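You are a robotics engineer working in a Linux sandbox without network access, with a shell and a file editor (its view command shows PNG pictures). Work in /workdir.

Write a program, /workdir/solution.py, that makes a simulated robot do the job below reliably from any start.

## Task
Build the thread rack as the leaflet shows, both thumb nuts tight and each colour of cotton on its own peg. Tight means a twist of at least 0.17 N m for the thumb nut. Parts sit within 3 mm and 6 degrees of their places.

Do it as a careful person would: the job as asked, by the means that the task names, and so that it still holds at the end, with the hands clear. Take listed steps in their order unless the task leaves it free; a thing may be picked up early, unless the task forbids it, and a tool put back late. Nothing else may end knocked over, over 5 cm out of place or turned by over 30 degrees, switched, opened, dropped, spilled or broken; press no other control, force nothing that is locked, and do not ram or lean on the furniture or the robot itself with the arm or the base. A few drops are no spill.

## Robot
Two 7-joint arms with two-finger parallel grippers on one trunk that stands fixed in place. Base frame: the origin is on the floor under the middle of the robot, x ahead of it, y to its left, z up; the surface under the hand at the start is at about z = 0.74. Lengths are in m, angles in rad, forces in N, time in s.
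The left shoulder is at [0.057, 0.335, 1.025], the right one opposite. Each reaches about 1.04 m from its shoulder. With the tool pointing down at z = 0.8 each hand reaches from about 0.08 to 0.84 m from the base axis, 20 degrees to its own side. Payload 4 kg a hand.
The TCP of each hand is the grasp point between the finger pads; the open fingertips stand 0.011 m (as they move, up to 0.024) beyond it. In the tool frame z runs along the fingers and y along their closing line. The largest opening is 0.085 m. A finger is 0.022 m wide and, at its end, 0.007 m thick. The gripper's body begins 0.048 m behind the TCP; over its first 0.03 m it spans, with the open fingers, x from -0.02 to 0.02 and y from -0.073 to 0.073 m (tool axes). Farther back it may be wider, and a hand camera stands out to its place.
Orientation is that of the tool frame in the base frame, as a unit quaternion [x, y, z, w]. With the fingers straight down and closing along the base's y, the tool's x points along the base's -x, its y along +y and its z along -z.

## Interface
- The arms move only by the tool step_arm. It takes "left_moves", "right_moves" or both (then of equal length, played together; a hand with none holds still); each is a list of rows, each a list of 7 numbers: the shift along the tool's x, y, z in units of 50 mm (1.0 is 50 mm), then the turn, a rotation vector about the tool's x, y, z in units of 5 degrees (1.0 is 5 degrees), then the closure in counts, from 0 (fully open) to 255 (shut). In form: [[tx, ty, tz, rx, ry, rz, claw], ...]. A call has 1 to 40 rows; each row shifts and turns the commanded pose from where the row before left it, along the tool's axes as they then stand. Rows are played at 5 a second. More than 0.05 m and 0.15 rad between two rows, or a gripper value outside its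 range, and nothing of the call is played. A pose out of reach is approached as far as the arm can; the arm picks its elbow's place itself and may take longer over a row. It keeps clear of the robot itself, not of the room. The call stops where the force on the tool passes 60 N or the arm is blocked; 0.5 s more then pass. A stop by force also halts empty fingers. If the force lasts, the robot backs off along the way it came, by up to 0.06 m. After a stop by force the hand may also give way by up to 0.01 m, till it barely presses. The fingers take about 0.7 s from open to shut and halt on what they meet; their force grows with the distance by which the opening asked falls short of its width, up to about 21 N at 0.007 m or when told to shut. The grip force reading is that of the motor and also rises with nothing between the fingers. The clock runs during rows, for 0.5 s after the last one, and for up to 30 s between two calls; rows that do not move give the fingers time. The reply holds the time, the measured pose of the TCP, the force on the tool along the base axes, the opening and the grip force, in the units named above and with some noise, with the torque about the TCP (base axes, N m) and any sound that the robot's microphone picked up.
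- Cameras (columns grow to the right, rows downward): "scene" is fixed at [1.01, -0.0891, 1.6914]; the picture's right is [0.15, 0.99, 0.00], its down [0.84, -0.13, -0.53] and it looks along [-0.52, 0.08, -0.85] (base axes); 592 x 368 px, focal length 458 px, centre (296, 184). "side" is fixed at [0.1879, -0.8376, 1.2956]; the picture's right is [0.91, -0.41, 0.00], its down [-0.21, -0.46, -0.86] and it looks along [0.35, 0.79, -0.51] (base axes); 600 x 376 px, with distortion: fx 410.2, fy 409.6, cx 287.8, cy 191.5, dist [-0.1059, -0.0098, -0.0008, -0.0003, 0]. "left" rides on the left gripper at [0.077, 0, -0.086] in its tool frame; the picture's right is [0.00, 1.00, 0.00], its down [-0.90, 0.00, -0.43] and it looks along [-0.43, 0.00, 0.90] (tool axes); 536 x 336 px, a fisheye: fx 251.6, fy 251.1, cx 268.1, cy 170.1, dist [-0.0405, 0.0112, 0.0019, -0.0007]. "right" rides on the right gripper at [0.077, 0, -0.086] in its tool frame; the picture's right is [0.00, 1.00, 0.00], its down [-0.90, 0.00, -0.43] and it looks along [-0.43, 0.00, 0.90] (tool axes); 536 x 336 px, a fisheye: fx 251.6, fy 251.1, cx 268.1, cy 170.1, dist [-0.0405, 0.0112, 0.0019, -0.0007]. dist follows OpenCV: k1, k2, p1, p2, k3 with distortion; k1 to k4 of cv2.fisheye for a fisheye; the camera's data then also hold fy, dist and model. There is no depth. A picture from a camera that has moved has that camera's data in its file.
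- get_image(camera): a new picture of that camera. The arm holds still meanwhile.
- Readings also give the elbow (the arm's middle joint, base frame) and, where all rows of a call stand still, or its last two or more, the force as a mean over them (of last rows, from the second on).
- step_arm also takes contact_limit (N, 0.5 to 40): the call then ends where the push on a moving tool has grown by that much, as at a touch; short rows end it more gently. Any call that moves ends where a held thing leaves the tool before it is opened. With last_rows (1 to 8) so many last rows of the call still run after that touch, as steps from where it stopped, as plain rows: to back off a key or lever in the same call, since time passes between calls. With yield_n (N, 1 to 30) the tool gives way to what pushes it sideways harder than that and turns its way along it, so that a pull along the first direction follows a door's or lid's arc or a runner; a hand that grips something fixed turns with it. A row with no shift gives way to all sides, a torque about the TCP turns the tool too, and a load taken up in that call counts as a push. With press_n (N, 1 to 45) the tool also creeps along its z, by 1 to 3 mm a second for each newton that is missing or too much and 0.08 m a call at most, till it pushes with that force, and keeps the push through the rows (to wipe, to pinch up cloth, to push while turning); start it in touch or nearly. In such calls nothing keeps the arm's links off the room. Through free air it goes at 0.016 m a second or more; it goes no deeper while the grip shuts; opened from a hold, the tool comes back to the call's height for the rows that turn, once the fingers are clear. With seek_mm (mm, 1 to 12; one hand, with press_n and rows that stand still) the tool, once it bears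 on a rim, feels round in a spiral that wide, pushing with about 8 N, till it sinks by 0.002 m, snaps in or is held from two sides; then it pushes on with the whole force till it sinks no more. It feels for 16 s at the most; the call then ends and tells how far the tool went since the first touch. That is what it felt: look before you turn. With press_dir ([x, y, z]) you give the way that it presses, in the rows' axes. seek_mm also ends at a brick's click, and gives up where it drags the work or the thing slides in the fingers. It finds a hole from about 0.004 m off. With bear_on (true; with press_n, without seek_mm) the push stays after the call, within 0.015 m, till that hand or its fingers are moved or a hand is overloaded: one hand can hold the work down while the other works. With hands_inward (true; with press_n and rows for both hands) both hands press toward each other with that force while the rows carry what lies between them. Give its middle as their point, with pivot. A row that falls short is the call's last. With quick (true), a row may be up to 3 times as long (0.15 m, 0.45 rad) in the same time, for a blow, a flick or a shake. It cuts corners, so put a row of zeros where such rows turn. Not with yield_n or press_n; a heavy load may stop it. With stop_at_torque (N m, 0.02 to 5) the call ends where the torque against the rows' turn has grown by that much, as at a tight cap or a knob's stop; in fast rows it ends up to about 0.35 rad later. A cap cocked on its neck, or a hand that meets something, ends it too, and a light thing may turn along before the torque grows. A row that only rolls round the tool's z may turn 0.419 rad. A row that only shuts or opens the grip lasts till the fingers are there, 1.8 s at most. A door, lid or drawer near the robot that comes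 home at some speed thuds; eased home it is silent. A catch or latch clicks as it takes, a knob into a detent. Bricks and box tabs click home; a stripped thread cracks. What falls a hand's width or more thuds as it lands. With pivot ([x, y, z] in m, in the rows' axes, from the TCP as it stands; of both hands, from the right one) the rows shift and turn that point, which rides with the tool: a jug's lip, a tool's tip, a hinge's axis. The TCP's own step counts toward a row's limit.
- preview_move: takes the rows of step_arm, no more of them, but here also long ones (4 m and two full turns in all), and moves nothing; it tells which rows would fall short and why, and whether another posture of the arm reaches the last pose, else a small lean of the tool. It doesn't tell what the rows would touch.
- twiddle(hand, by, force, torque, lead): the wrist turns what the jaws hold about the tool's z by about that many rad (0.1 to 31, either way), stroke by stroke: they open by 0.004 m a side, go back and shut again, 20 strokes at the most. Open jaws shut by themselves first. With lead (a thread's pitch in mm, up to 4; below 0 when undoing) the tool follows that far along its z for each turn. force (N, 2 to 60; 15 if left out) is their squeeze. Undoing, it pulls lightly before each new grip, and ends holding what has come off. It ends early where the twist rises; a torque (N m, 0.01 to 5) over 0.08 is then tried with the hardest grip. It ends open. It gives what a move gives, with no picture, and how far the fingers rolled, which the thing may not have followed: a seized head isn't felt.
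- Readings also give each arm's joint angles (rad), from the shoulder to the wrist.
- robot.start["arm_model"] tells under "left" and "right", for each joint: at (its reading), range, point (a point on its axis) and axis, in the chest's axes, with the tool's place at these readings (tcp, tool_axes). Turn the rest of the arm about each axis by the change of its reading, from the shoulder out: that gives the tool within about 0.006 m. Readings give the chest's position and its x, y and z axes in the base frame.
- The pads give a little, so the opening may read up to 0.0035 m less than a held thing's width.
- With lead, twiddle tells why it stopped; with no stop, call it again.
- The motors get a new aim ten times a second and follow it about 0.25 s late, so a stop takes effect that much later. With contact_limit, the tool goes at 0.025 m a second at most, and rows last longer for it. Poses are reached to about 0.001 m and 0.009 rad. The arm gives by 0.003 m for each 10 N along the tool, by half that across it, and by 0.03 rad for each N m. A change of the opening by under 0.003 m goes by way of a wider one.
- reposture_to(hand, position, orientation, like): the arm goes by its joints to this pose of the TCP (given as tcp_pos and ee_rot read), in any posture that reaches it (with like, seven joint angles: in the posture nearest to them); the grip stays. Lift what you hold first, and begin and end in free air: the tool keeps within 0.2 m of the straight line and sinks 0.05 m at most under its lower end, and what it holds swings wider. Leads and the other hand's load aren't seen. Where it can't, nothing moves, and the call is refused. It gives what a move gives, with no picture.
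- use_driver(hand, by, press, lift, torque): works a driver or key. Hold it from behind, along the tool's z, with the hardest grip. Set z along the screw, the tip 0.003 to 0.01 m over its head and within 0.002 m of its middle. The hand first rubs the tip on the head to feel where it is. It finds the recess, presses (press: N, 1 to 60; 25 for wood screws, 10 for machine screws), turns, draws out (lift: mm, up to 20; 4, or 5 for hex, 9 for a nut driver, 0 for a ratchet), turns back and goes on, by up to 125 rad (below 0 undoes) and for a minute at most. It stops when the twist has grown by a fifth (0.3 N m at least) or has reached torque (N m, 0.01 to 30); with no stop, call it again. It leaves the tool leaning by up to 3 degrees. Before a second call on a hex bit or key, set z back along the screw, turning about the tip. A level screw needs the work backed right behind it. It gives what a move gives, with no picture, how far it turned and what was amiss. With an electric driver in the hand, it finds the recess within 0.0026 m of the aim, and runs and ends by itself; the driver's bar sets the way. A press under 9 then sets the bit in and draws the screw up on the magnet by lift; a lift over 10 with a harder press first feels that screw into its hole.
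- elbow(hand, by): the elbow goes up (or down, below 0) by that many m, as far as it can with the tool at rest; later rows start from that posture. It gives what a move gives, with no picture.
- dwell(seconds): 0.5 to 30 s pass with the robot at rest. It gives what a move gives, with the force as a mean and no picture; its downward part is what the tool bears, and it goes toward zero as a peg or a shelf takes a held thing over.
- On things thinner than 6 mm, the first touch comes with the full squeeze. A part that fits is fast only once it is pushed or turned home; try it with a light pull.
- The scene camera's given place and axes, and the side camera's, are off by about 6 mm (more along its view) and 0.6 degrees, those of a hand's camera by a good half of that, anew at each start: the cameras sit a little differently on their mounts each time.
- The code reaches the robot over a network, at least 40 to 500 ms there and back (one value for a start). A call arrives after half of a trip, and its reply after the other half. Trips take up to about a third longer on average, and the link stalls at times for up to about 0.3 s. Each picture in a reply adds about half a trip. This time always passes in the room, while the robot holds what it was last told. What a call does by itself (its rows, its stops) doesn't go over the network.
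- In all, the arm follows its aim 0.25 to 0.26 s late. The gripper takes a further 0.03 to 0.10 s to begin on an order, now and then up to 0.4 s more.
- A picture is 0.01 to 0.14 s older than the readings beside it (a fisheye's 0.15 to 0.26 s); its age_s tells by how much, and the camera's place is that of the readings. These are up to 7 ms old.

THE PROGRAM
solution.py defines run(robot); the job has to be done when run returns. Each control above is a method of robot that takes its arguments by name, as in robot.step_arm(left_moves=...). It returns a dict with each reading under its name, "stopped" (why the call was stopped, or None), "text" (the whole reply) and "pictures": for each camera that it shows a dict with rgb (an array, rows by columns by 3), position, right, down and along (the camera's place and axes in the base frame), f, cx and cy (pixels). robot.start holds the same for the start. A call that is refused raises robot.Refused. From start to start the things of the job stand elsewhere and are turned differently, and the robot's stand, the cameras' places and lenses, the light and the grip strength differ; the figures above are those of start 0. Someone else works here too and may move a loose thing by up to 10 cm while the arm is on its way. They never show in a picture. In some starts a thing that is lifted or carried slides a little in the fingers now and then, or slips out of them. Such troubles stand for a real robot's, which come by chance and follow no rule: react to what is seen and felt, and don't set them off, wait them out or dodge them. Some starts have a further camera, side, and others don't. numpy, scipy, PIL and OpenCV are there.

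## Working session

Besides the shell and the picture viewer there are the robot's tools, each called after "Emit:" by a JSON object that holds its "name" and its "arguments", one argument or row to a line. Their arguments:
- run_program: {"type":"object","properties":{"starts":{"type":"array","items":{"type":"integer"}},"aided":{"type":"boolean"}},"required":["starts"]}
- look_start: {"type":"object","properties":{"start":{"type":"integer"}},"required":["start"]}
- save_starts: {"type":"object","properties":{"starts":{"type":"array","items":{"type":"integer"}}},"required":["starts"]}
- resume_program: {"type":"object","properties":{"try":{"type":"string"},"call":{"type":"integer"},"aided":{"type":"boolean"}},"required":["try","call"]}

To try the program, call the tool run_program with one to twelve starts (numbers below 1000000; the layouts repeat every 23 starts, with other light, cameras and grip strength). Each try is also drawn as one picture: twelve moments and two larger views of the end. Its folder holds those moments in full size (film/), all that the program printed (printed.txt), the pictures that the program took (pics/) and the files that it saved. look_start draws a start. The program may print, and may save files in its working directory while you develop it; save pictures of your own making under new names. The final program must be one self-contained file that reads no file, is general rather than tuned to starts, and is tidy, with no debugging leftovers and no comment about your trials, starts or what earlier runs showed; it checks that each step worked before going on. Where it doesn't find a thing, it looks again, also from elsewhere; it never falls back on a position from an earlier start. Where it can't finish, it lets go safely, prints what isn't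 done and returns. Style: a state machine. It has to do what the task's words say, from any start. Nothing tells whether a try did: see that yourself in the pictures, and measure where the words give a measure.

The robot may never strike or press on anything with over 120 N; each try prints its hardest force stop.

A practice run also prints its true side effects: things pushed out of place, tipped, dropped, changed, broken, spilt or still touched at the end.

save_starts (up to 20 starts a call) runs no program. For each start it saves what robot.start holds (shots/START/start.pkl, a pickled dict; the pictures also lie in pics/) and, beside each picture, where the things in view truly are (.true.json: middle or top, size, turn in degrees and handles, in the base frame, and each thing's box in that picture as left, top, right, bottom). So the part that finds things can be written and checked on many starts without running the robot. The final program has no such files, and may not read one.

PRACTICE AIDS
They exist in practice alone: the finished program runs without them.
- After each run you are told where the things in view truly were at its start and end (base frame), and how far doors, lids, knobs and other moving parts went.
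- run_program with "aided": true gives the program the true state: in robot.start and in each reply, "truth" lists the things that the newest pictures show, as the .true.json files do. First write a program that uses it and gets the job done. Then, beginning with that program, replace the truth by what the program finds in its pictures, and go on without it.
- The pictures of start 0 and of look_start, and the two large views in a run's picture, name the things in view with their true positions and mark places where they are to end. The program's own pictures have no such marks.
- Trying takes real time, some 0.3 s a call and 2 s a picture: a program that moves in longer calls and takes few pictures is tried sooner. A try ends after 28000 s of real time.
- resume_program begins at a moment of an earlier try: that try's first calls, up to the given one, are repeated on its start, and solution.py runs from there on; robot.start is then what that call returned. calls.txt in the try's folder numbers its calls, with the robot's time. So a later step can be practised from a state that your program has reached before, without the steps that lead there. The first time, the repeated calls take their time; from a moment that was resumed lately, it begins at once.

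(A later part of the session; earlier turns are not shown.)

```bash
cd /workdir && cat src/60_grasps.py src/65_steps.py
```

```text
# ---------------------------------------------------------------- choosing grasps

HOVER = 0.04


def spread_for(width):
    """How wide the fingers open round a thing; most for the thin sides, which tip at a touch."""
    return max(width + 9 * MM, 24 * MM)


@dataclass
class Grips:
    """Ways to hold a shape: the tool's poses in its axes, its width between the pads, how poor each hold is."""
    poses: np.ndarray
    widths: np.ndarray
    costs: np.ndarray

    def __getitem__(self, chosen):
        return Grips(self.poses[chosen], self.widths[chosen], self.costs[chosen])


def pinches(shape, closing, width, faces, anchors, pitches, depths, asides=(0,), weight=0.1):
    """Holds across a pair of faces: the anchor lies so deep in the pads and so far aside of their middle."""
    tip, sideways = fingertip(width * MM), np.cross(closing, -Z)
    face = np.vstack([apply(solid.pose, list(itertools.product(*[Shape.spread(half, 1.5 * MM) for half in solid.half])))
                      for solid in faces])
    hand = hand_balls(int(width + 12))
    for anchor, pitch, depth, aside in itertools.product(anchors, pitches, depths, asides):
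        pose = frame_zx(np.array(anchor) * MM, -Z, sideways) @ turn(np.radians(pitch) * Y) \
            @ frame((aside * MM, 0, depth * MM - tip))
        local = (apply(inverse(pose), face + error * MM * sideways) for error in (-2, 2))
        patches = [points[(np.abs(points[:, 0]) < 10.5 * MM) & (np.abs(points[:, 2] - tip + 0.016) < 0.015)]
                   for points in local]
        bite = min(np.minimum(tip - patch[:, 2], 11 * MM - np.abs(patch[:, 0])).max(initial=0) for patch in patches)
        if bite < 3 * MM or shape.body.distance(np.c_[apply(pose, hand[:, :3]), hand[:, 3]]).min() < 3 * MM:
            continue
        if shape.body.distance(as_balls(apply(pose, MOUNT[None, :3, 3]))).min() < 0.04:
            continue
        spread = max(min(np.sqrt(patch.var(axis=0).sum()) for patch in patches), 0.1 * MM)
        lever = np.linalg.norm((apply(pose, patches[0].mean(axis=0)) - shape.core.mean(axis=0))[:2])
        if lever * weight < 25 * spread:
            yield pose, width * MM, (6 * MM / spread + lever * (weight / 11 / spread + 8)
                                     + 3 * np.exp((3 * MM - bite) / (2 * MM)))


@functools.lru_cache(maxsize=None)
def grips_of(shape):
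    def pitches(most):
        return range(-most, most + 1, 15)

    def plank(length, width, top):
        return pinches(shape, Y, width, [box((-length, length), (0, 0), (0, top))],
                       [(x, 0, top / 2) for x in (0, -22, 22, -44, 44, -70, 70)], pitches(60), range(-10, 7, 2), weight=0.6)

    if shape is REEL:
        holds = pinches(REEL, Y, 26, [box((0, 0), (0, 0), (0, 40))], [(0, 0, 28)], pitches(120), (1, 5, 9, 14), (-5, 0, 5))
    elif shape is NUT:
        holds = pinches(NUT, Y, 26, [box((0, 0), (0, 0), (5, 16))], [(0, 0, 10.5)], pitches(180)[1:], (2, 4, 6, 9),
                        (-7, -3.5, 0, 3.5, 7))
    elif shape is RAIL:
        holds = plank(110, 34, RAIL_TOP)
    elif shape is BAR:
        holds = plank(114, 22, BAR_TOP)
    else:
        plates = [Solid(solid.pose, solid.half * [0, 1, 1]) for solid in SIDE.solids if not solid.round]
        anchors = [(0, -78, 24), (0, -55, 24), (0, -26, 46), (0, 0, 46), (0, 10, 52), (0, 26, 72), (0, 78, 60), (0, 78, 140)]
        holds = [hold for way in (-1, 1) for hold in (
            *pinches(SIDE, way * X, 10, plates, anchors, pitches(90), (2, 7, 14), weight=1.3),
            *pinches(SIDE, way * Y, 24, [box((-5, 5), (78, 78), (104, 160))], [(0, 78, 135)], pitches(135),
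                     (-6, -3, 0, 3, 10), weight=2.0))]
    return Grips(*(np.array(column) for column in zip(*holds)))


def backed_off(poses, by=HOVER):
    """The poses drawn back as nearly upward as the plane of the pads allows."""
    closing, poses = poses[..., :3, 1], poses.copy()
    poses[..., :3, 3] += by * unit(Z - closing[..., 2:] * closing)
    return poses


def awkwardness(hand, poses):
    """What it costs to work at the poses: the arm's strain, and the tool's lean."""
    flat = poses.reshape(-1, 4, 4)
    upward = flat[:, 2, :3]
    lean = 0.8 * (1 + upward[:, 2]) + 0.6 * np.maximum(-upward[:, 0], 0) + np.abs(upward[:, 1])
    cost = np.maximum(hand.strain(flat), hand.strain(backed_off(flat))) + lean
    return np.where(np.abs(upward[:, 1]) < 0.7, cost, np.inf).reshape(poses.shape[:-2])


def crowding(gaps):
    return np.where(gaps > MM, 3 * np.exp(-np.abs(gaps) / (2.5 * MM)) + 0.5 * np.exp(-np.abs(gaps) / 0.015), np.inf)


class Options:
    """The poses with which a hand could hold a thing at one place; their costs are made exact only as needed."""

    def __init__(self, hand, thing, pose, grips):
        self.hand, self.grips, self.obstacles = hand, grips, hand.obstacles(thing)
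        self.poses = pose @ thing.shape.symmetries @ grips.poses[:, None]
        self.awkward = awkwardness(hand, self.poses)
        self.cost, self.exact = self.awkward.copy(), np.isinf(self.awkward)
        self.weigh(*np.nonzero(~self.exact), whole=False)

    def weigh(self, rows, columns, whole):
        for width in np.unique(self.grips.widths[rows]):
            chosen = rows[self.grips.widths[rows] == width], columns[self.grips.widths[rows] == width]
            poses, body = self.poses[chosen], self.hand.body(spread_for(width))
            if whole:
                gaps = np.min([*self.hand.clearance(poses, body, self.obstacles),
                               *self.hand.clearance(backed_off(poses, HOVER / 2), body, self.obstacles)], axis=0)
            else:
                tips = body[(body[:, 2] > body[:, 2].max() - 1e-6)]
                gaps = np.minimum(*self.hand.clearance(poses, tips, self.obstacles))
            self.cost[chosen] = self.awkward[chosen] + crowding(gaps)
            self.exact[chosen] = whole | np.isinf(self.cost[chosen])

    def refine(self, rows):
        columns = np.argsort(self.cost[rows], axis=1)[:, :4]
        rows = np.broadcast_to(rows[:, None], columns.shape)
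        vague = ~self.exact[rows, columns]
        self.weigh(rows[vague], columns[vague], whole=True)

    def best(self, row):
        return self.poses[row, self.cost[row].argmin()]


def agree(*options, count=1):
    """The cheapest grips that suit all the options: their indices and their costs."""
    while True:
        total = options[0].grips.costs + sum(option.cost.min(axis=1) for option in options)
        order = np.argsort(total)[:count + 15]
        order = order[np.isfinite(total[order])]
        best = order[:count]
        if all(option.exact[best, option.cost[best].argmin(axis=1)].all() for option in options):
            return best, total[best]
        for option in options:
            option.refine(order)


@dataclass
class Move:
    """One carry of a thing: to its place in the rack, or to a stop on the way where it is taken anew."""
    cost: float
    hand: Hand
    thing: Thing
    grasp: np.ndarray
    width: float
    stop: np.ndarray = None


def carry(hand, thing, start, goal, grips):
    """The best way to carry the thing from one pose to another in one hold, or None."""
    taking, leaving = Options(hand, thing, start, grips), Options(hand, thing, goal, grips)
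    for row, cost in zip(*agree(taking, leaving)):
        return Move(cost + 0.5 * hand.is_parked, hand, thing, taking.best(row), grips.widths[row])
    return None


def cheapest(moves):
    return min((move for move in moves if move), key=lambda move: move.cost, default=None)


def resting_places(rig, thing):
    """Poses in which the thing could be set down, well supported and clear of the others."""
    shape, others = thing.shape, [other for other in rig.things if other is not thing]
    solids = Solids([solid for other in others for solid in other.solids])
    poses = []
    for rest in lying(shape, UPRIGHT + ON_EDGE * (shape is NUT), LEVELS):
        rest = shifted(rest, -apply(rest, shape.middle) * [1, 1, 0])
        level = apply(rest, shape.corners)[:, 2].min()
        outline = apply(rest, shape.edges[:, :3]) * [1, 1, 0]
        outline = outline[spread_out(outline, 24, 5 * MM)]
        outline = np.vstack([outline + 8 * MM * unit(outline), 0 * Z])
        turns = shape.turns if rest[2, 2] > 0.9 else 1
        places = np.array([level_frame(point * [1, 1, 0], yaw) for point in raster(rig.area, 0.04)
                           for yaw in np.arange(0, 2 * np.pi / turns - 0.01, np.pi / 6)])
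        ground = (outline @ places[:, :3, :3].transpose(0, 2, 1) + places[:, None, :3, 3]).reshape(-1, 3)
        borne = rig.on_table(ground) if level < TABLE + MM else solids.distance(as_balls(ground + (level - MM) * Z)) < 0
        clear = solids.distance(np.c_[ground + (level + 6 * MM) * Z, np.full(len(ground), 5 * MM)]) > 0
        poses += list(places[(borne & clear).reshape(len(places), -1).all(axis=1)] @ rest)
    return np.array(poses).reshape(-1, 4, 4)


def ease(hand, shape, places, grips):
    """For each place the least cost of holding the shape there in one of the grips, whatever is in the way."""
    if not len(grips.costs):
        return np.full(len(places), np.inf)
    symmetries = shape.symmetries[::3 if shape.turns > 2 else 1]
    return np.array([(awkwardness(hand, place @ symmetries @ grips.poses[:, None]).min(axis=1) + grips.costs).min()
                     for place in places])


def workable(hand, thing, pose):
    """A choice of the grips that work at this pose."""
    grips = grips_of(thing.shape)
    rows, _ = agree(Options(hand, thing, pose, grips), count=150)
    return grips[rows]


def by_way_of_a_stop(rig, thing, goal):
    """The best first move where the thing has to be set down and taken anew, or None."""
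    places = resting_places(rig, thing)
    places = places[np.argsort(np.linalg.norm(places[:, :3, 3] - rig.all(BASE)[0].centre, axis=1))][:1200]
    places = places[::1 + len(places) // 300]
    taking, leaving = ({hand: workable(hand, thing, pose) for hand in rig.hands} for pose in (thing.pose, goal))
    promise = sum(np.minimum(np.min([ease(hand, thing.shape, places, grips[::1 + len(grips.costs) // 40])
                                     for hand, grips in choice.items()], axis=0), most)
                  for choice, most in ((taking, np.inf), (leaving, 30)))
    moves = []
    for tried, index in enumerate(np.argsort(promise)[:60]):
        if np.isinf(promise[index]) or (tried >= 10 and any(move.cost < 30 for move in moves)):
            break
        first, second = (cheapest(carry(hand, thing, start, end, grips) for hand, grips in choice.items() if len(grips.costs))
                         for choice, start, end in ((taking, thing.pose, places[index]), (leaving, places[index], goal)))
        if first:
            first.stop = places[index]
            first.cost += second.cost if second else 30 + 10 * tilt_of(first.stop)
            moves.append(first)
    return cheapest(moves)


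def plan(rig, things, goal):
    """The best first move that brings one of the things toward the goal, or None."""
    direct = cheapest(carry(hand, thing, thing.pose, goal, grips_of(thing.shape)) for thing in things for hand in rig.hands)
    if direct and direct.cost < 11:
        return direct
    return cheapest([direct, *(by_way_of_a_stop(rig, thing, goal) for thing in things)])


# ---------------------------------------------------------------- the leaflet's steps

@dataclass
class Joint:
    """How a kind of part meets the rack, in millimetres of the rack's axes.

    Its ends go in one after the other; each is aimed by its inset toward the part's middle,
    and goes in where it misses its opening by less than its window.
    """
    ends: np.ndarray
    depth: float
    windows: tuple = ((1.1, 1.1), (1.1, 1.1))
    insets: tuple = (0, 0)


ONE_END, TWO_ENDS = np.zeros((1, 3)), np.array([-SLOT_X * X, SLOT_X * X])
JOINTS = {SIDE: Joint(np.array([-90 * Y, 90 * Y]), SLOT_TOP - SLOT_FLOOR, ((0.55, 4), (4, 0.8)), (3, 0.5)),
          RAIL: Joint(TWO_ENDS, DOWEL), REEL: Joint(ONE_END, PEG_TOP - RAIL_TOP),
          BAR: Joint(TWO_ENDS, STUD_TOP - POST_TOP), NUT: Joint(ONE_END, STUD_TOP - POST_TOP - BAR_TOP)}


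@dataclass(eq=False)
class Step:
    """One part of the rack: it goes to a point (millimetres) of the part below, or midway between two."""
    name: str
    shape: Shape
    below: tuple = ()
    point: tuple = (0, 0, 0)
    colour: str = ""
    part: Thing = None
    done: bool = False
    failures: int = 0
    inspect_first: bool = False

    @property
    def goal(self):
        poses = [step.part.pose @ frame(np.array(self.point) * MM) for step in self.below]
        if len(poses) == 1:
            return poses[0]
        left, right = (pose[:3, 3] for pose in poses)
        return frame_zx((left + right) / 2, Z, right - left)

    def matched(self, pose):
        """The same placing of the part, with its axes as near to the goal's as its symmetry allows."""
        poses = pose @ self.shape.symmetries
        return poses[np.argmax(np.einsum("nij,ij->n", poses[:, :3, :3], self.goal[:3, :3]))]

    def misses(self, pose):
        """By how much each end of the part at this pose misses its place, in the goal's axes."""
        ends = JOINTS[self.shape].ends * MM
        return apply(inverse(self.goal) @ self.matched(pose), ends) - ends

    def is_met_by(self, pose, distance=2.5 * MM):
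        """Whether the part at this pose is in its place; a nut counts from where it is caught on its stud."""
        misses = self.misses(pose)
        if self.shape is NUT:
            misses[:, 2] -= np.clip(misses[:, 2], 0, 6 * MM)
        return np.linalg.norm(misses, axis=1).max() < distance and tilt_of(self.matched(pose)) < 0.1


def leaflet_steps():
    base = Step("base", BASE)
    sides = [Step(f"{name} side", SIDE, (base,), (x, 0, SLOT_FLOOR)) for name, x in (("left", -SLOT_X), ("right", SLOT_X))]
    rails = [Step(f"{name} rail", RAIL, tuple(sides), (0, y, top)) for name, (y, top) in zip(("bottom", "middle", "top"), STEPS)]
    rows = (("white", "grey", "brown", "black"), ("green", "teal", "blue", "purple"), ("red", "orange", "yellow", "pink"))
    reels = [Step(f"{colour} reel", REEL, (rail,), (x, 0, RAIL_TOP), colour)
             for rail, colours in zip(rails[::-1], rows) for colour, x in zip(colours, PEGS)]
    bar = Step("tie bar", BAR, tuple(sides), (0, STUD_Y, POST_TOP))
    nuts = [Step(f"{side.name.split()[0]} thumb nut", NUT, (side,), (0, STUD_Y, POST_TOP + BAR_TOP)) for side in sides]
    rails[0].inspect_first = bar.inspect_first = True
    return [base, *sides, *rails, *reels, bar, *nuts]
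```

```bash
cd /workdir && cat src/70_handling.py
```

```text
# ---------------------------------------------------------------- handling

TOUCH = 2.5


class Lost(Trouble):
    """A thing is not where it was thought to be."""

    def __init__(self, thing, why="is not where it was"):
        super().__init__(f"the {thing} {why}")
        self.thing = thing


def confirm(thing, views, others, prior=LEVEL, riders=()):
    """Whether the thing is still about where it was; if so, its pose is brought up to date."""
    before = [(part, part.pose) for part in (thing, *riders)]
    fit(thing, views, others, prior, riders=riders)
    note("confirm", thing, thing.score, thing.seen, deviation(before[0][1], thing.pose, shape=thing.shape))  # DBG
    if thing.score >= 0.28:
        return True
    for part, pose in before:
        part.pose = pose
    return False


def clear_of(hand, grasp, thing):
    """The lowest pose over the grasp at which the open hand is well clear of the thing."""
    poses = np.concatenate([hand.raised(backed_off(grasp)[None], lift) for lift in LIFTS[:8]])
    gaps, _ = hand.clearance(poses, hand.own_body(), Solids(thing.solids))
    return poses[np.argmax(np.where(np.isfinite(hand.strain(poses)), np.minimum(gaps, 0.012), -1))]


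def approach(hand, grasp, width, thing):
    """Takes the open hand to just over the thing."""
    hand.other.park()
    hand.claw = claw_for(spread_for(width))
    hand.go(clear_of(hand, grasp, thing))


def reach_down(hand, grasp):
    """Lowers the open fingers round a thing; False if they meet something."""
    if not hand.is_at(backed_off(grasp), 8 * MM, 0.1):
        hand.go(backed_off(grasp))
    stopped = hand.follow([backed_off(grasp, 0.85 * HOVER), grasp], 5 * MM, contact_limit=4)
    note("down", stopped, deviation(grasp, hand.pose, grasp), hand.force)  # DBG
    if not stopped and not hand.is_at(grasp, 1.5 * MM, 0.015):
        hand.aim = hand.pose
        hand.follow([grasp], MM, contact_limit=4)
        note("  homed", deviation(grasp, hand.pose, grasp), hand.force)  # DBG
    return hand.is_at(grasp, 3 * MM)


def let_go(hand, width):
    """Opens the fingers and draws them back."""
    hand.set_opening(spread_for(width))
    hand.load = None
    hand.follow([backed_off(hand.aim)], 8 * MM)


def is_gripping(hand, width):
    return -4 * MM < hand.opening - width < 2 * MM


def take(move):
    """Takes up the thing; False if it has shifted so that the grasp must be chosen anew."""
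    hand, thing, rig = move.hand, move.thing, move.hand.rig
    grip = inverse(thing.pose) @ move.grasp
    approach(hand, move.grasp, move.width, thing)
    if not confirm(thing, [hand.look()], rig.things):
        raise Lost(thing)
    grasp = thing.pose @ grip
    if gap(grasp, move.grasp)[0] > 4 * MM or gap(grasp, move.grasp)[1] > 0.15:
        return False
    reached = reach_down(hand, grasp)
    if reached:
        hand.shut()
    note("shut", hand.opening / MM, hand.force)  # DBG
    if not reached or not is_gripping(hand, move.width):
        let_go(hand, move.width)
        raise Lost(thing, "could not be grasped")
    stray = inverse(hand.pose) @ grasp
    hold = frame(stray[:3, 3] * [1, 0, 1]) @ turn(rotation_vector(stray) * Y) @ inverse(grip)
    hand.load = Load(thing, move.width, hold, hand.pose[2, :3])
    rig.things.remove(thing)
    stopped = hand.follow([shifted(hand.aim, HOVER * Z)], 6 * MM)
    if stopped or not is_gripping(hand, move.width):
        raise Trouble(f"the {thing} did not come up: {stopped}")
    hand.look()
    return True


def attitude_for(hand, goal):
    """Which of the load's like attitudes at the goal suits the hand best, as it is held."""
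    load = hand.load
    options = Options(hand, load.thing, goal, load.grips)
    if not len(agree(options)[0]):
        return None
    return inverse(goal) @ options.best(0) @ load.hold


def lower(hand, target, marks):
    """Lowers the load through marks (height over the target, length of a row) till it touches; returns its height."""
    heights, steps = np.array(marks).T
    stopped = hand.follow([shifted(target, height * Z) for height in heights], steps, contact_limit=TOUCH)
    note("lower", stopped and stopped[:30], deviation(target, hand.pose), hand.force, hand.reading("torque") * 100)  # DBG
    if not is_gripping(hand, hand.load.width):
        raise Trouble(f"the {hand.load.thing} has left the fingers")
    return hand.pose[2, 3] - target[2, 3]


def release(hand):
    """Leaves the load where it is, and returns a view of it from above."""
    thing, width, grasp = hand.load.thing, hand.load.width, hand.pose
    thing.pose = grasp @ hand.load.hold
    hand.rig.things.append(thing)
    let_go(hand, width)
    clear = clear_of(hand, grasp, thing)
    if not hand.is_at(clear, 8 * MM, 0.1):
        hand.go(clear)
    return hand.look()


def nearest_rest(hand):
    """The nearest resting place at which the hand can leave its load, or None."""
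    load = hand.load
    places = resting_places(hand.rig, load.thing)
    cost = ease(hand, load.thing.shape, places, load.grips) + 5 * np.linalg.norm(places[:, :3, 3] - hand.pose[:3, 3], axis=1)
    return next((place for place in places[np.argsort(cost)[:40]] if attitude_for(hand, place) is not None), None)


def set_down(hand, place):
    """Sets the load down at a resting place."""
    thing, attitude = hand.load.thing, attitude_for(hand, place)
    if attitude is None:
        raise Trouble(f"the {thing} cannot be set down as it is held")
    hand.go(shifted(place @ attitude @ inverse(hand.load.hold), 0.03 * Z))
    hand.look()
    lower(hand, place @ attitude @ inverse(hand.load.hold), [(0.025, 4 * MM), (4 * MM, 4 * MM), (-5 * MM, MM)])
    view = release(hand)
    thing.pose = place @ attitude
    if not confirm(thing, [view], hand.rig.things):
        raise Lost(thing)


# ---------------------------------------------------------------- the rack

# How far a part may sit from where it was last seen: millimetres and radians in its own axes.
PLAY = {SIDE: ((0.5, 0.5, 0.1), (0.001, 0.01, 0.004)), RAIL: ((1, 0.7, 0.3), (0.01, 0.003, 0.006)),
        BAR: ((1.5, 0.7, 0.3), (0.01, 0.003, 0.006)), REEL: ((1, 1, 0.5), (0.02, 0.02, 0.01)),
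        NUT: ((1, 1, 2), (0.02, 0.02, 0.01))}
SEATING = ((2, 2, 4), (0.04, 0.04, 0.02))


class Rack:
    """The steps of the leaflet, and the parts that stand so far."""

    def __init__(self, rig):
        self.rig, self.steps, self.views = rig, leaflet_steps(), []

    def resting_on(self, step):
        return [other.part for other in self.steps if other.part and step in other.below and len(other.below) == 1]

    def refit(self, step, freedom, reaches=(3, 2)):
        part, before = step.part, step.part.pose
        fit(part, self.views, self.rig.things, leeway(*freedom, part.pose, part.centre), reaches, self.resting_on(step))
        note("  refit", step.name, part.score, part.seen, deviation(before, part.pose, before), "off", step.misses(part.pose).ravel() / MM)  # DBG

    def locate(self, views, step):
        """Finds the rack as a whole in the views, and then the parts that this step rests on."""
        self.views = views
        base, *riders = [other.part for other in self.steps if other.part]
        if not confirm(base, views, self.rig.things, leeway((3, 3, 1e-3), (1e-5, 1e-5, 0.02)), riders):
            raise Lost(base)
        for below in step.below:
            if below.part is not base:
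                self.refit(below, PLAY[below.shape])

    def sits(self, step, least):
        """Whether the newest views show the step's part in its place, with at least this score."""
        part = step.part
        astray = fit(Thing(part.shape, part.pose), self.views, [other for other in self.rig.things if other is not part],
                     leeway(*SEATING, part.pose, part.centre))
        self.refit(step, PLAY[step.shape])
        note("  astray", astray.score, step.misses(astray.pose).ravel() / MM)  # DBG
        if astray.score > part.score + 0.05 and not step.is_met_by(astray.pose):
            return False
        return part.score >= least and step.is_met_by(part.pose)

    def accept(self, step, thing, views, least):
        """Counts the thing as part of the rack if the views show it in its place; a nut may still stand high."""
        self.locate(views, step)
        before, step.part = thing.pose, thing
        thing.pose = step.goal @ frame((step.shape is NUT) * np.clip(step.misses(before)[0, 2], 0, 6 * MM) * Z)
        thing.placed = self.sits(step, least)
        if not thing.placed:
            step.part, thing.pose = None, before
        return thing.placed

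    def review(self, views):
        """Brings every part's pose up to date; returns the steps whose parts are plainly out of place."""
        self.locate(views, self.steps[0])
        return [step for step in self.steps[1:] if step.part and not self.sits(step, 0.28) and step.part.seen > 80]


class Fitting:
    """Feels a load into its place, end by end, with light pecks where the opening is likeliest to be."""

    OVER, STROKE, CAUGHT, PECKS = 3 * MM, 9 * MM, 2.5 * MM, 24
    GRID = np.stack(np.meshgrid(*[np.arange(-4, 4.1, 0.25)] * 2, indexing="ij"), axis=-1)

    def __init__(self, rack, hand, step):
        self.rack, self.hand, self.step, self.joint = rack, hand, step, JOINTS[step.shape]
        self.attitude, self.depth = attitude_for(hand, step.goal), self.joint.depth * MM
        if self.attitude is None:
            raise Trouble(f"the {step.name} cannot go into its place as it is held")
        near_camera = (self.attitude @ inverse(hand.load.hold) @ frame(0.01 * X))[:3, 3]
        self.order = np.argsort(np.linalg.norm(self.joint.ends * MM - near_camera, axis=1))
        self.ends = self.joint.ends[self.order] * MM
        self.along = unit(self.ends[-1] - self.ends[0])
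        spread = np.sum(self.GRID ** 2, axis=-1)
        self.beliefs = [np.exp(-spread / 1.3) + 0.05 * np.exp(-spread / 6) for _ in self.ends]

    def tool_pose(self, offsets):
        """The tool's pose at which the ends stand so far from their places."""
        ends = self.ends + offsets
        tilted = frame(ends[0]) @ turn(np.cross(self.along, unit(ends[-1] - ends[0]))) @ frame(-self.ends[0])
        return self.step.goal @ tilted @ self.attitude @ inverse(self.hand.load.hold)

    def at_heights(self, offsets, heights):
        return self.tool_pose(np.c_[offsets[:, :2], np.broadcast_to(heights, len(offsets))])

    def look(self):
        """Where the ends stand, by a new picture."""
        hand = self.hand
        if not is_gripping(hand, hand.load.width):
            raise Trouble(f"the {hand.load.thing} has left the fingers")
        self.rack.locate([*self.rack.views[-1:], hand.look()], self.step)
        return self.step.misses(hand.load.thing.pose)[self.order]

    def hover(self):
        """Brings the load to just over its place, the first end lowest."""
        hand, level, self.rack.views = self.hand, 0 * self.ends, []
        heights = self.depth + self.STROKE * np.arange(len(self.ends))
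        hand.go(hand.raised(self.at_heights(level, heights)[None], 0.03)[0])
        self.look()
        hand.follow([self.at_heights(level, heights + 8 * MM)], 5 * MM, contact_limit=TOUCH)
        return self.look()

    def peck(self, end, offsets):
        """Tries to get this end in, while the ends before it stay in; returns where they all stand then."""
        hand, window, belief = self.hand, np.array(self.joint.windows[end]), self.beliefs[end]
        inset = self.joint.insets[end] * MM * self.along * (1 if end == 0 else -1)
        chance = ndimage.gaussian_filter(belief, 0.6 * window / 0.25, mode="constant")
        aims = offsets.copy()
        aims[end:] = inset + np.r_[self.GRID.reshape(-1, 2)[chance.argmax()], 0] * MM
        aims += ((aims[end] - aims) @ self.along)[:, None] * self.along
        over = self.depth + self.OVER + self.STROKE * np.maximum(np.arange(len(aims)) - end, -1)
        hand.follow([self.at_heights(offsets, over), self.at_heights(aims, over)], 2 * MM, contact_limit=10)
        stopped = hand.follow([self.at_heights(aims, over - self.STROKE * (np.arange(len(aims)) >= end))], 0.8 * MM,
                              contact_limit=5 if len(aims) == 1 else 3)
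        offsets = self.look()
        note("PECK", self.step.name, end, aims[end, :2] / MM, "->", offsets.ravel() / MM, "stop" if stopped else "free", hand.force)  # DBG
        if offsets[end, 2] > self.depth - self.CAUGHT:
            belief *= 1 - 0.9 * np.exp(-np.sum(((self.GRID - (offsets[end] - inset)[:2] / MM) / window) ** 2, axis=-1) ** 2)
        return offsets

    def push_home(self, offsets):
        for _ in range(4):
            self.hand.follow([self.at_heights(offsets, height) for height in (min(offsets[:, 2].min(), 3 * MM), -1.5 * MM)],
                             np.array([3 * MM, MM]), contact_limit=8)
            offsets = self.look()
            note("HOME", self.step.name, offsets.ravel() / MM, self.hand.force)  # DBG
            if offsets[:, 2].max() < 2 * MM:
                return
        raise Trouble(f"the {self.step.name} does not go all the way in")

    def run(self):
        offsets = self.hover()
        for _ in range(self.PECKS):
            outside = np.flatnonzero(offsets[:, 2] > self.depth - self.CAUGHT)
            if not len(outside):
                return None if self.step.shape is NUT else self.push_home(offsets)
            offsets = self.peck(outside[0], offsets)
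        raise Trouble(f"the {self.step.name} did not find its place")


# ---------------------------------------------------------------- screwing

NUT_WIDTH, THREAD, TIGHT = 26 * MM, 1 * MM, 0.26


@dataclass
class Stroke:
    """A clockwise turn of a hand round the stud: its grip on the nut, and the angles that it passes."""
    cost: float
    hand: Hand
    grip: np.ndarray
    angles: np.ndarray

    def poses(self, nut, angles):
        """The tool's poses at these angles."""
        return [level_frame(nut.pose[:3, 3], angle) @ self.grip for angle in angles]

    def reached(self):
        """The angle at which the hand stands."""
        middle = self.angles.mean()
        return middle + wrapped(yaw_of(self.hand.pose @ inverse(self.grip)) - middle)


def strokes_of(hand, step):
    """For each slant of the tool, the longest strokes that the hand can make round the step's stud."""
    grips = grips_of(NUT)
    slants = np.round(np.degrees(np.arctan2(grips.poses[:, 0, 2], -grips.poses[:, 2, 2])))
    grips = grips[np.concatenate([np.flatnonzero(slants == slant)[np.argsort(grips.costs[slants == slant])[:3]]
                                  for slant in np.unique(slants[np.abs(slants) < 80])])]
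    options = Options(hand, step.part, frame(step.goal[:3, 3]), grips)
    options.weigh(*np.nonzero(~options.exact), whole=True)
    for grip, hold, poses, costs in zip(grips.poses, grips.costs, options.poses, options.cost):
        rolls = hand.posture(poses)[2]
        for first in np.flatnonzero(np.isfinite(costs)):
            turns = (first - np.arange(NUT.turns)) % NUT.turns
            smooth = np.isfinite(costs[turns[1:]]) & (np.abs(np.diff(rolls[turns])) < 0.6)
            for count in range(2, 2 + int(np.cumprod(smooth).sum())):
                angles = (first - np.arange(count)) * 2 * np.pi / NUT.turns
                yield Stroke(hold + costs[turns[:count]].max() + 10 / np.ptp(angles), hand, grip, angles)


def twist(hand, nut):
    """The torque with which the nut resists being turned clockwise, as a mean of some readings."""
    readings = []
    for _ in range(4):
        hand.play(hand.still(1))
        readings.append((hand.reading("torque") + np.cross(hand.pose[:3, 3] - nut.centre, hand.force))[2])
    note("twist", np.array(readings) * 100, hand.force)  # DBG
    return np.mean(readings)
```

```bash
cd /workdir && cat src/80_job.py; cat dev/sm.py dev/logs.py dev/ed.py dev/dry.py dev/fake.py
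```

```text
# ---------------------------------------------------------------- the job

KIT = {SIDE: 2, RAIL: 3, BAR: 1, REEL: 12, NUT: 2}
LOOKOUTS = ((0.6, 0.36), (0.1, 0.56), (-0.3, 0.62), (-0.7, 0.45), (0.0, 0.36))
PATIENCE = 8


class Job:
    """The state machine: each state is a method that returns the next state, or None at the end."""

    def __init__(self, robot):
        self.rig = Rig(robot)
        self.rack = Rack(self.rig)
        self.step, self.move, self.stroke = self.rack.steps[0], None, None
        self.views, self.last_seen, self.turned = [], None, 0.0

    def run(self, state=None):
        state = state or self.unfold
        while state:
            self.snapshot(state)  # DBG
            try:
                state = state()
            except Trouble as trouble:
                state = self.recovery(trouble)

    # getting to know the table

    def unfold(self):
        """Brings both arms up and out to the sides, elbows up."""
        for hand in self.rig.hands:
            hand.follow(hand.raised(hand.aim[None], 1.15 - hand.aim[2, 3]))
        for hand in self.rig.hands:
            hand.reposture(hand.berth)
        return self.look_round

    def look_round(self):
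        """Finds the large things from high up."""
        rig, again = self.rig, self.step.failures
        rig.floor = TABLE + 0.25
        for hand in rig.hands:
            for bearing, distance in LOOKOUTS:
                hand.go(hand.stance((bearing + 0.15 * np.sin(2 * again)) * np.sign(hand.shoulder[1]), distance, 1.16, 0.5))
                self.views.append(hand.look())
            hand.park()
        rig.things = find_layout(self.views)
        if not rig.all(BASE) or len(rig.all(BOARD)) < 2 and again < 2:
            raise Trouble("the base and the kit's boards were not all found")
        self.step.part = rig.all(BASE)[0]
        self.step.part.placed = True
        rig.floor = TABLE + (0.04 if len(rig.all(SIDE)) == 2 else 0.15)
        return self.survey

    def tour(self, points, distance=0.27):
        """Views of the points, each by the hand that it suits; views of the same point differ."""
        views = []
        owners = [min(self.rig.hands, key=lambda hand: hand.handicap(point) + 0.3 * (not hand.other.is_parked)) for point in points]
        for hand in sorted(self.rig.hands, key=lambda hand: hand.is_parked):
            views += self.visit(hand, [point for point, owner in zip(points, owners) if owner is hand], distance)
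        return views

    def visit(self, hand, points, distance):
        """Views of the points by one hand; a point that it cannot get at is left out."""
        views, earlier = [], []
        for point in points:
            hand.other.park()
            pose = hand.outlook(point, distance, [pose for seen, pose in earlier if np.allclose(seen, point)])
            if pose is not None:
                earlier.append((point, pose))
                try:
                    hand.go(pose)
                except Blocked as blocked:
                    note("visit", blocked)  # DBG
                    continue
                views.append(hand.look())
        return views

    def survey(self):
        """Calibrates the cameras on the base and the boards, and finds all the parts."""
        rig = self.rig
        corners = np.vstack([apply(thing.pose, thing.shape.corners) for thing in rig.all(BASE, BOARD)])
        points, views = raster(area_round(corners, 0), 0.15), []
        owners = [min(rig.hands, key=lambda hand: hand.handicap(point)) for point in points]
        for hand in rig.hands[::-1]:
            views += self.visit(hand, [self.step.part.centre] * 6 + [point for point, owner in zip(points, owners) if owner is hand], 0.27)
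        adjust(rig.all(BASE, BOARD, SIDE), self.views + views, rig.things)
        balance(views, rig.things)
        rig.things += find_pins(views, rig.things)
        rig.area = area_round(corners, 0.11)
        self.take_stock(views, rig.area)
        rig.ground = Delaunay([thing.centre[:2] for thing in rig.things])
        rig.floor, self.views, self.step.done = TABLE, [], True
        return self.choose

    def missing(self):
        held = [hand.load.thing.shape for hand in self.rig.hands if hand.load]
        counts = {shape: count - len(self.rig.all(shape)) - held.count(shape) for shape, count in KIT.items()}
        return {shape: count for shape, count in counts.items() if count}

    def take_stock(self, views, area, doubtful=True):
        """Strikes off the loose parts that the views no longer show, and finds the missing ones in the area."""
        rig, sweep = self.rig, Sweep(views, area)
        for thing in rig.all(*KIT):
            near = [view for view in views_on(thing.centre, views, 4) if np.linalg.norm(view.pose[:3, 3] - thing.centre) < 0.35]
            if not thing.placed and len(near) > 1 and not confirm(thing, near, rig.things) and thing.seen > 60:
                rig.things.remove(thing)
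        for shape, count in self.missing().items():
            found = find(shape, count, sweep, rig.things, doubtful)
            rig.things += found
            note("found", shape.name, count, [(round(t.score, 2), (t.centre / MM).astype(int).tolist(), int(np.degrees(tilt_of(t.pose)))) for t in found])  # DBG
        named = {reel.colour for reel in rig.all(REEL)}
        name_colours([reel for reel in rig.all(REEL) if not reel.colour], [name for name in COTTONS if name not in named],
                     views, rig.things)

    def search_near(self):
        """Looks for what is missing round the place where it was last seen."""
        centre = np.r_[self.last_seen[:2], TABLE + 0.02]
        views = self.tour([centre + 0.07 * heading(self.step.failures + 2 * np.pi * index / 6) for index in range(6)])
        self.take_stock(views, Solid(frame(centre), np.array([0.2, 0.2, 0.1])), doubtful=False)
        self.views = views
        return self.search_all if self.missing() else self.choose

    def search_all(self):
        """Looks for what is missing all over the table, from other places each time."""
        area = self.rig.area
        points = raster(Solid(area.pose, area.half - 0.06), 0.17) + 0.04 * heading(2.4 * self.step.failures)
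        self.take_stock(self.views + self.tour(points), Solid(area.pose, area.half + 0.1))
        self.views = []
        return self.choose

    def search_base(self):
        """Finds the rack again after it has been moved."""
        rig, base = self.rig, self.rack.steps[0].part
        riders = [thing for thing in rig.things if thing.placed and thing is not base]
        others = [thing for thing in rig.things if not thing.placed]
        rig.floor = TABLE + 0.16
        views = self.tour([base.centre] * 4, 0.4)
        rig.floor = TABLE
        sweep = Sweep(views, Solid(frame(base.centre), np.array([0.3, 0.3, 0.1])), 3 * MM)
        trials = [Thing(BASE, base.pose), *sweep.propose(BASE, RESTS[BASE][0], 5)]
        found = best_of([fit(trial, views, others, LEVEL) for trial in trials], 1, [], 0.3)
        if not found:
            raise Lost(base)
        change = found[0].pose @ inverse(base.pose)
        for part in (base, *riders):
            part.pose = change @ part.pose
        return self.place if self.move and self.move.hand.load else self.choose

    # building

    def choose(self):
        """Takes the first step of the leaflet that is not done."""
        self.step = next((step for step in self.rack.steps if not step.done), self.rack.steps[-1])
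        if self.step.inspect_first or self.step.done:
            return self.inspect
        return self.start_screwing if self.step.part else self.plan

    def inspect(self):
        """Looks the rack over from several sides, and takes up again a step whose part is out of place."""
        steps = self.rack.steps
        points = [apply(side.goal, np.array([0, y, z]) * MM) for side in steps[1:3]
                  for y, z in ((STUD_Y, POST_TOP), (STUD_Y, POST_TOP), STEPS[1])]
        for step in self.rack.review(self.tour(points, 0.24))[::-1]:
            step.done = False
            if any(other.part and step in other.below for other in steps):
                print(f"The {step.name} is out of place under other parts.")
                return self.finish
            thing = step.part
            step.part, thing.placed = None, False
            raise Lost(thing, "is out of place")
        self.step.inspect_first = False
        return self.finish if self.step.done else self.choose

    def plan(self):
        step = self.step
        things = [thing for thing in self.rig.all(step.shape) if not thing.placed and thing.colour == step.colour]
        if not things:
            raise Missing(f"no {step.name} is in sight")
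        self.move = plan(self.rig, things, step.goal)
        if self.move is None:
            raise Missing(f"no way was found to carry the {step.name}")
        note("plan", step.name, self.move.hand.name, self.move.cost, "pitch", np.degrees(np.pi - tilt_of(self.move.grasp)), "grip", (inverse(self.move.thing.pose) @ self.move.grasp)[:3, 3] / MM, "from", self.move.thing.centre / MM, "stop", None if self.move.stop is None else self.move.stop[:3, 3] / MM)  # DBG
        return self.pick

    def pick(self):
        if not take(self.move):
            return self.plan
        return self.place if self.move.stop is None else self.stop_over

    def stop_over(self):
        """Sets the part down so that it can be taken in a better hold."""
        set_down(self.move.hand, self.move.stop)
        self.step.failures += 0.5
        return self.plan

    def place(self):
        Fitting(self.rack, self.move.hand, self.step).run()
        return self.check

    def check(self):
        """Lets go of the part and sees that it sits in its place."""
        rack, step, thing = self.rack, self.step, self.move.thing
        if not (rack.accept(step, thing, [release(self.move.hand)], 0.45)
                or rack.accept(step, thing, self.tour([thing.centre] * 3), 0.33)):
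            raise Lost(thing, "does not sit in its place")
        step.done = step.shape is not NUT
        return self.choose

    def start_screwing(self):
        """Chooses how to turn the nut, and takes the open fingers down round it."""
        step, nut = self.step, self.step.part
        self.stroke = cheapest(stroke for hand in self.rig.hands for stroke in strokes_of(hand, step))
        if self.stroke is None:
            raise Trouble(f"no hand can turn the {step.name}")
        hand, first = self.stroke.hand, self.stroke.angles[:1]
        note("stroke", hand.name, self.stroke.cost, np.degrees(self.stroke.angles[[0, -1]]), "pitch", np.degrees(np.pi - tilt_of(self.stroke.grip)), self.stroke.grip[:3, 3] / MM)  # DBG
        approach(hand, self.stroke.poses(nut, first)[0], NUT_WIDTH, nut)
        self.rack.locate([hand.look()], step)
        self.turned = 0.0
        if not reach_down(hand, self.stroke.poses(nut, first)[0]):
            let_go(hand, NUT_WIDTH)
            raise Trouble(f"the fingers did not get round the {step.name}")
        return self.screw

    def screw(self):
        """One light stroke; the nut is tightened once it resists."""
        step, stroke, hand = self.step, self.stroke, self.stroke.hand
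        hand.set_opening(NUT_WIDTH - 4 * MM)
        if not is_gripping(hand, NUT_WIDTH):
            let_go(hand, NUT_WIDTH)
            raise Trouble(f"the {step.name} is not between the fingers")
        stopped = hand.follow(stroke.poses(step.part, stroke.angles[1:]), rest=0, stop_at_torque=0.15)
        note("turned", stopped and stopped[:40], hand.opening / MM, hand.force, hand.reading("torque") * 100, np.degrees(stroke.reached()))  # DBG
        self.turned += stroke.angles[0] - stroke.reached()
        self.swing_back()
        if self.turned > 20 * np.pi:
            let_go(hand, NUT_WIDTH)
            raise Trouble(f"the {step.name} turns without getting tight")
        return self.tighten if stopped else self.screw

    def swing_back(self):
        """Opens the fingers, takes them back to the stroke's start, and sees how far down the nut is."""
        step, stroke, hand = self.step, self.stroke, self.stroke.hand
        hand.set_opening(spread_for(NUT_WIDTH))
        angles = np.linspace(stroke.reached(), stroke.angles[0], len(stroke.angles))
        if hand.follow(stroke.poses(step.part, angles)):
            raise Trouble(f"the {hand.name} hand was stopped as it swung back")
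        self.rack.views = [hand.look()]
        self.rack.refit(step, PLAY[NUT])

    def tighten(self):
        """Turns slowly with a firm grip until the twist is enough."""
        step, stroke, hand = self.step, self.stroke, self.stroke.hand
        idle = twist(hand, step.part)
        hand.shut()
        for angle in np.arange(1, 16) * 0.03:
            hand.follow(stroke.poses(step.part, [stroke.angles[0] - angle]), rest=0)
            torque = twist(hand, step.part) - idle
            note("tighten", angle, torque, stroke.angles[0] - stroke.reached())  # DBG
            if torque > TIGHT:
                let_go(hand, NUT_WIDTH)
                step.done = True
                return self.choose
        self.swing_back()
        self.step.failures += 0.5
        if self.step.failures > PATIENCE:
            raise Trouble("no")
        return self.screw

    # troubles, and the end

    def recovery(self, trouble):
        """The state that deals with a trouble."""
        print(f"{self.step.name}: {trouble}")
        self.step.failures += 1
        if self.step.failures > PATIENCE:
            return self.finish
        if not self.rack.steps[0].done:
            return self.look_round
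        hand = self.move and self.move.hand
        if hand and hand.load and not is_gripping(hand, hand.load.width):
            self.last_seen, hand.load = apply(hand.pose @ hand.load.hold, hand.load.thing.shape.middle), None
            return self.search_near
        if isinstance(trouble, Lost) and trouble.thing.shape is BASE:
            return self.search_base
        if hand and hand.load:
            return self.unload
        if isinstance(trouble, Lost):
            self.rig.things.remove(trouble.thing)
            self.last_seen = trouble.thing.centre
            return self.search_near
        return self.search_all if isinstance(trouble, Missing) else self.choose

    def unload(self):
        """Sets down the part that could not be placed, so that it can be taken anew."""
        hand = self.move.hand
        place = nearest_rest(hand)
        if place is None:
            raise Trouble(f"there is nowhere to set the {hand.load.thing} down")
        set_down(hand, place)
        return self.choose

    def finish(self):
        """Takes the hands clear and tells how the job stands."""
        for hand in self.rig.hands:
            try:
                hand.park()
            except Trouble as trouble:
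                print(trouble)
        left = [step.name for step in self.rack.steps if not step.done]
        print("Not done: " + ", ".join(left) if left else "The rack is built and both thumb nuts are tight.")
        return None


def run(robot):
    Job(robot).run()
import sys,glob,re,collections
for d in sorted(glob.glob('/workdir/runs/%s*'%sys.argv[1])):
    L=open(d+'/notes.txt').read().split('\n'); P=collections.OrderedDict(); 
    for l in L:
        m=re.search(r'== (\w+) (.*) cpu',l)
        if m:
            e=P.setdefault(m[2],dict(t=float(l.split()[0]),p=0,s=0,h=0)); e['s']+=m[1]=='stop_over'
        if 'PECK' in l: e['p']+=1
        if 'HOME' in l: e['h']+=1
    print(d.split('/')[-1],' '.join('%s@%d:%d%s%s'%(k.replace(' reel','').replace(' thumb','').replace(' ','_'),e['t'],e['p'],'s'*e['s'],'h'*(e['h']-1)) for k,e in P.items()), [l for l in L if 'cpu' in l][-1].split()[-1]+'cpu')
import pickle,glob
def log(run):
    p=glob.glob(f'/workdir/runs/{run}*/log.pkl')[0]; out=[]
    with open(p,'rb') as f:
        while True:
            try: out.append(pickle.load(f))
            except EOFError: return out
def views_of(run,cams=None):
    import sol
    cams=cams or {'left':sol.Camera(),'right':sol.Camera()}; V=[]; last=None
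    for name,kw,r,dt in log(run):
        if name=='get_image':
            h=kw['camera']
            if h in cams: V.append(sol.View(r['pictures'][h],cams[h],last[h+'_opening'])); V[-1].hand=h; V[-1].truth=r.get('truth')
        elif 'time_s' in r: last=r
    return cams,V
def states(run):
    out=[]
    with open(glob.glob(f'/workdir/runs/{run}*/states.pkl')[0],'rb') as f:
        while True:
            try: out.append(pickle.load(f))
            except EOFError: return out
def job_at(run,call,robot=None):
    """the job as it was at the last state change at or before this call"""
    import sol
    return sol.restore([s for s in states(run) if s[0]<=call][-1][3],robot)
def view_at(L,job,call):
    import sol
    n,kw,r,_=L[call]; h=kw['camera']; last=[x[2] for x in L[:call] if h+'_opening' in x[2]][-1]
    return sol.View(r['pictures'][h],[x for x in job.rig.hands if x.name==h][0].camera,last[h+'_opening'])
def sub(f,a,b,n=1):
    f='/workdir/src/'+[x for x in __import__('os').listdir('/workdir/src') if x.startswith(f)][0]
    s=open(f).read(); assert s.count(a)>=1,(f,a); open(f,'w').write(s.replace(a,b) if n==0 else s.replace(a,b,n))
def between(f,a,b,new):
    """replaces from the start of a up to (not including) b"""
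    f='/workdir/src/'+[x for x in __import__('os').listdir('/workdir/src') if x.startswith(f)][0]
    s=open(f).read(); i=s.index(a); j=len(s) if b is None else s.index(b,i+1); open(f,'w').write(s[:i]+new+s[j:])
# dry run of the job with the kinematic stand-in and no vision
from q16 import *
import io,contextlib
def dry(s,verbose=False):
    rig=setup(s); f=rig.robot; job=Job(f); job.rig=rig; job.rack.rig=rig
    job.rack.steps[0].part=rig.all(BASE)[0]; job.rack.steps[0].part.placed=True; job.rack.steps[0].done=True
    pic=f.start['pictures']['left']
    def get_image(camera):
        P=f.P[camera]@MOUNT; f.r['time_s']+=.5
        return {'pictures':{camera:{**pic,'position':P[:3,3],'right':P[:3,0],'down':P[:3,1],'along':P[:3,2]}}}
    f.get_image=get_image; old=f.step_arm
    def step_arm(**kw):
        r=old(**kw); r['stopped']=None; sol.CLOCK[0]=r['time_s']
        for h in rig.hands:
            w=26*MM if job.step and job.step.part and job.step.shape is NUT else job.move.width if job.move and job.move.hand is h else 0
            if h.claw>claw_for(w): r[h.name+'_opening']=w-MM
            r[h.name+'_torque']=[0,0,0.3*(h.claw==255)]
        if kw.get('stop_at_torque') and job.turned>33: r['stopped']='torque'
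        return r
    f.step_arm=step_arm
    def nofit(thing,*a,**k): thing.score=.6; return thing
    sol.fit=nofit; job.snapshot=lambda st:None
    job.take_stock=lambda *a,**k:None
    job.rack.steps[-1].failures=0
    b=io.StringIO()
    with contextlib.redirect_stdout(sys.stdout if verbose else b): job.run(job.choose)
    print(s,'t',round(f.r['time_s']),'cpu',round(time.process_time()))
    for l in b.getvalue().splitlines():
        if not re.match(r' *[\d.]+ c\d+ p',l) or ' stroke ' in l or (' plan ' in l and 'stop None' not in l): print('  ',l[:170])
if __name__=='__main__':
    for s in sys.argv[1:]:
        if s!='-v': dry(int(s),'-v' in sys.argv)
from vt import *
import pickle,copy
class Fake:
    """Kinematic stand-in: plays rows exactly."""
    class Refused(Exception): pass
    def __init__(s,n):
        s.start=pickle.load(open(f'/workdir/shots/{n}/start.pkl','rb')); s.r={k:v for k,v in s.start.items() if k not in('pictures',)}
        s.P={h:frame(s.r[h+'_tcp_pos'],Rotation.from_quat(s.r[h+'_ee_rot']).as_matrix()) for h in('left','right')}; s.rig=None; s.path=[]
    def put(s,h):
        s.r=dict(s.r); P=s.P[h]; s.r[h+'_tcp_pos']=P[:3,3].copy(); s.r[h+'_ee_rot']=Rotation.from_matrix(P[:3,:3]).as_quat()
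        a=[x for x in s.rig.hands if x.name==h][0]; _,b,r,e,_=a.posture(P[None]); s.r[h+'_elbow']=e[0]; s.r[h+'_joint angles']=[0,0,0,0,0,b[0],a.roll_sign*r[0]]
        return s.r
    def step_arm(s,**kw):
        for h in ('left','right'):
            for row in kw.get(h+'_moves',[]):
                assert np.linalg.norm(row[:3])<=1 and np.linalg.norm(row[3:6])*np.radians(5)<=0.42,row
                s.P[h]=s.P[h]@frame(np.array(row[:3])*.05)@turn(np.radians(5)*np.array(row[3:6])); s.r['time_s']+=0.2; s.path.append((h,s.P[h]))
                s.r[h+'_opening']=min(.085,.086*(1-row[6]/255))
            if h+'_moves' in kw: s.put(h)
        s.r['time_s']+=0.8; return s.r
    def reposture_to(s,hand,position,orientation,like):
        s.P[hand]=frame(position,Rotation.from_quat(orientation).as_matrix()); return s.put(hand)
    def elbow(s,hand,by): return s.put(hand)
def fake_rig(n):
    f=Fake(n); f.rig=Rig(f); return f.rig
```

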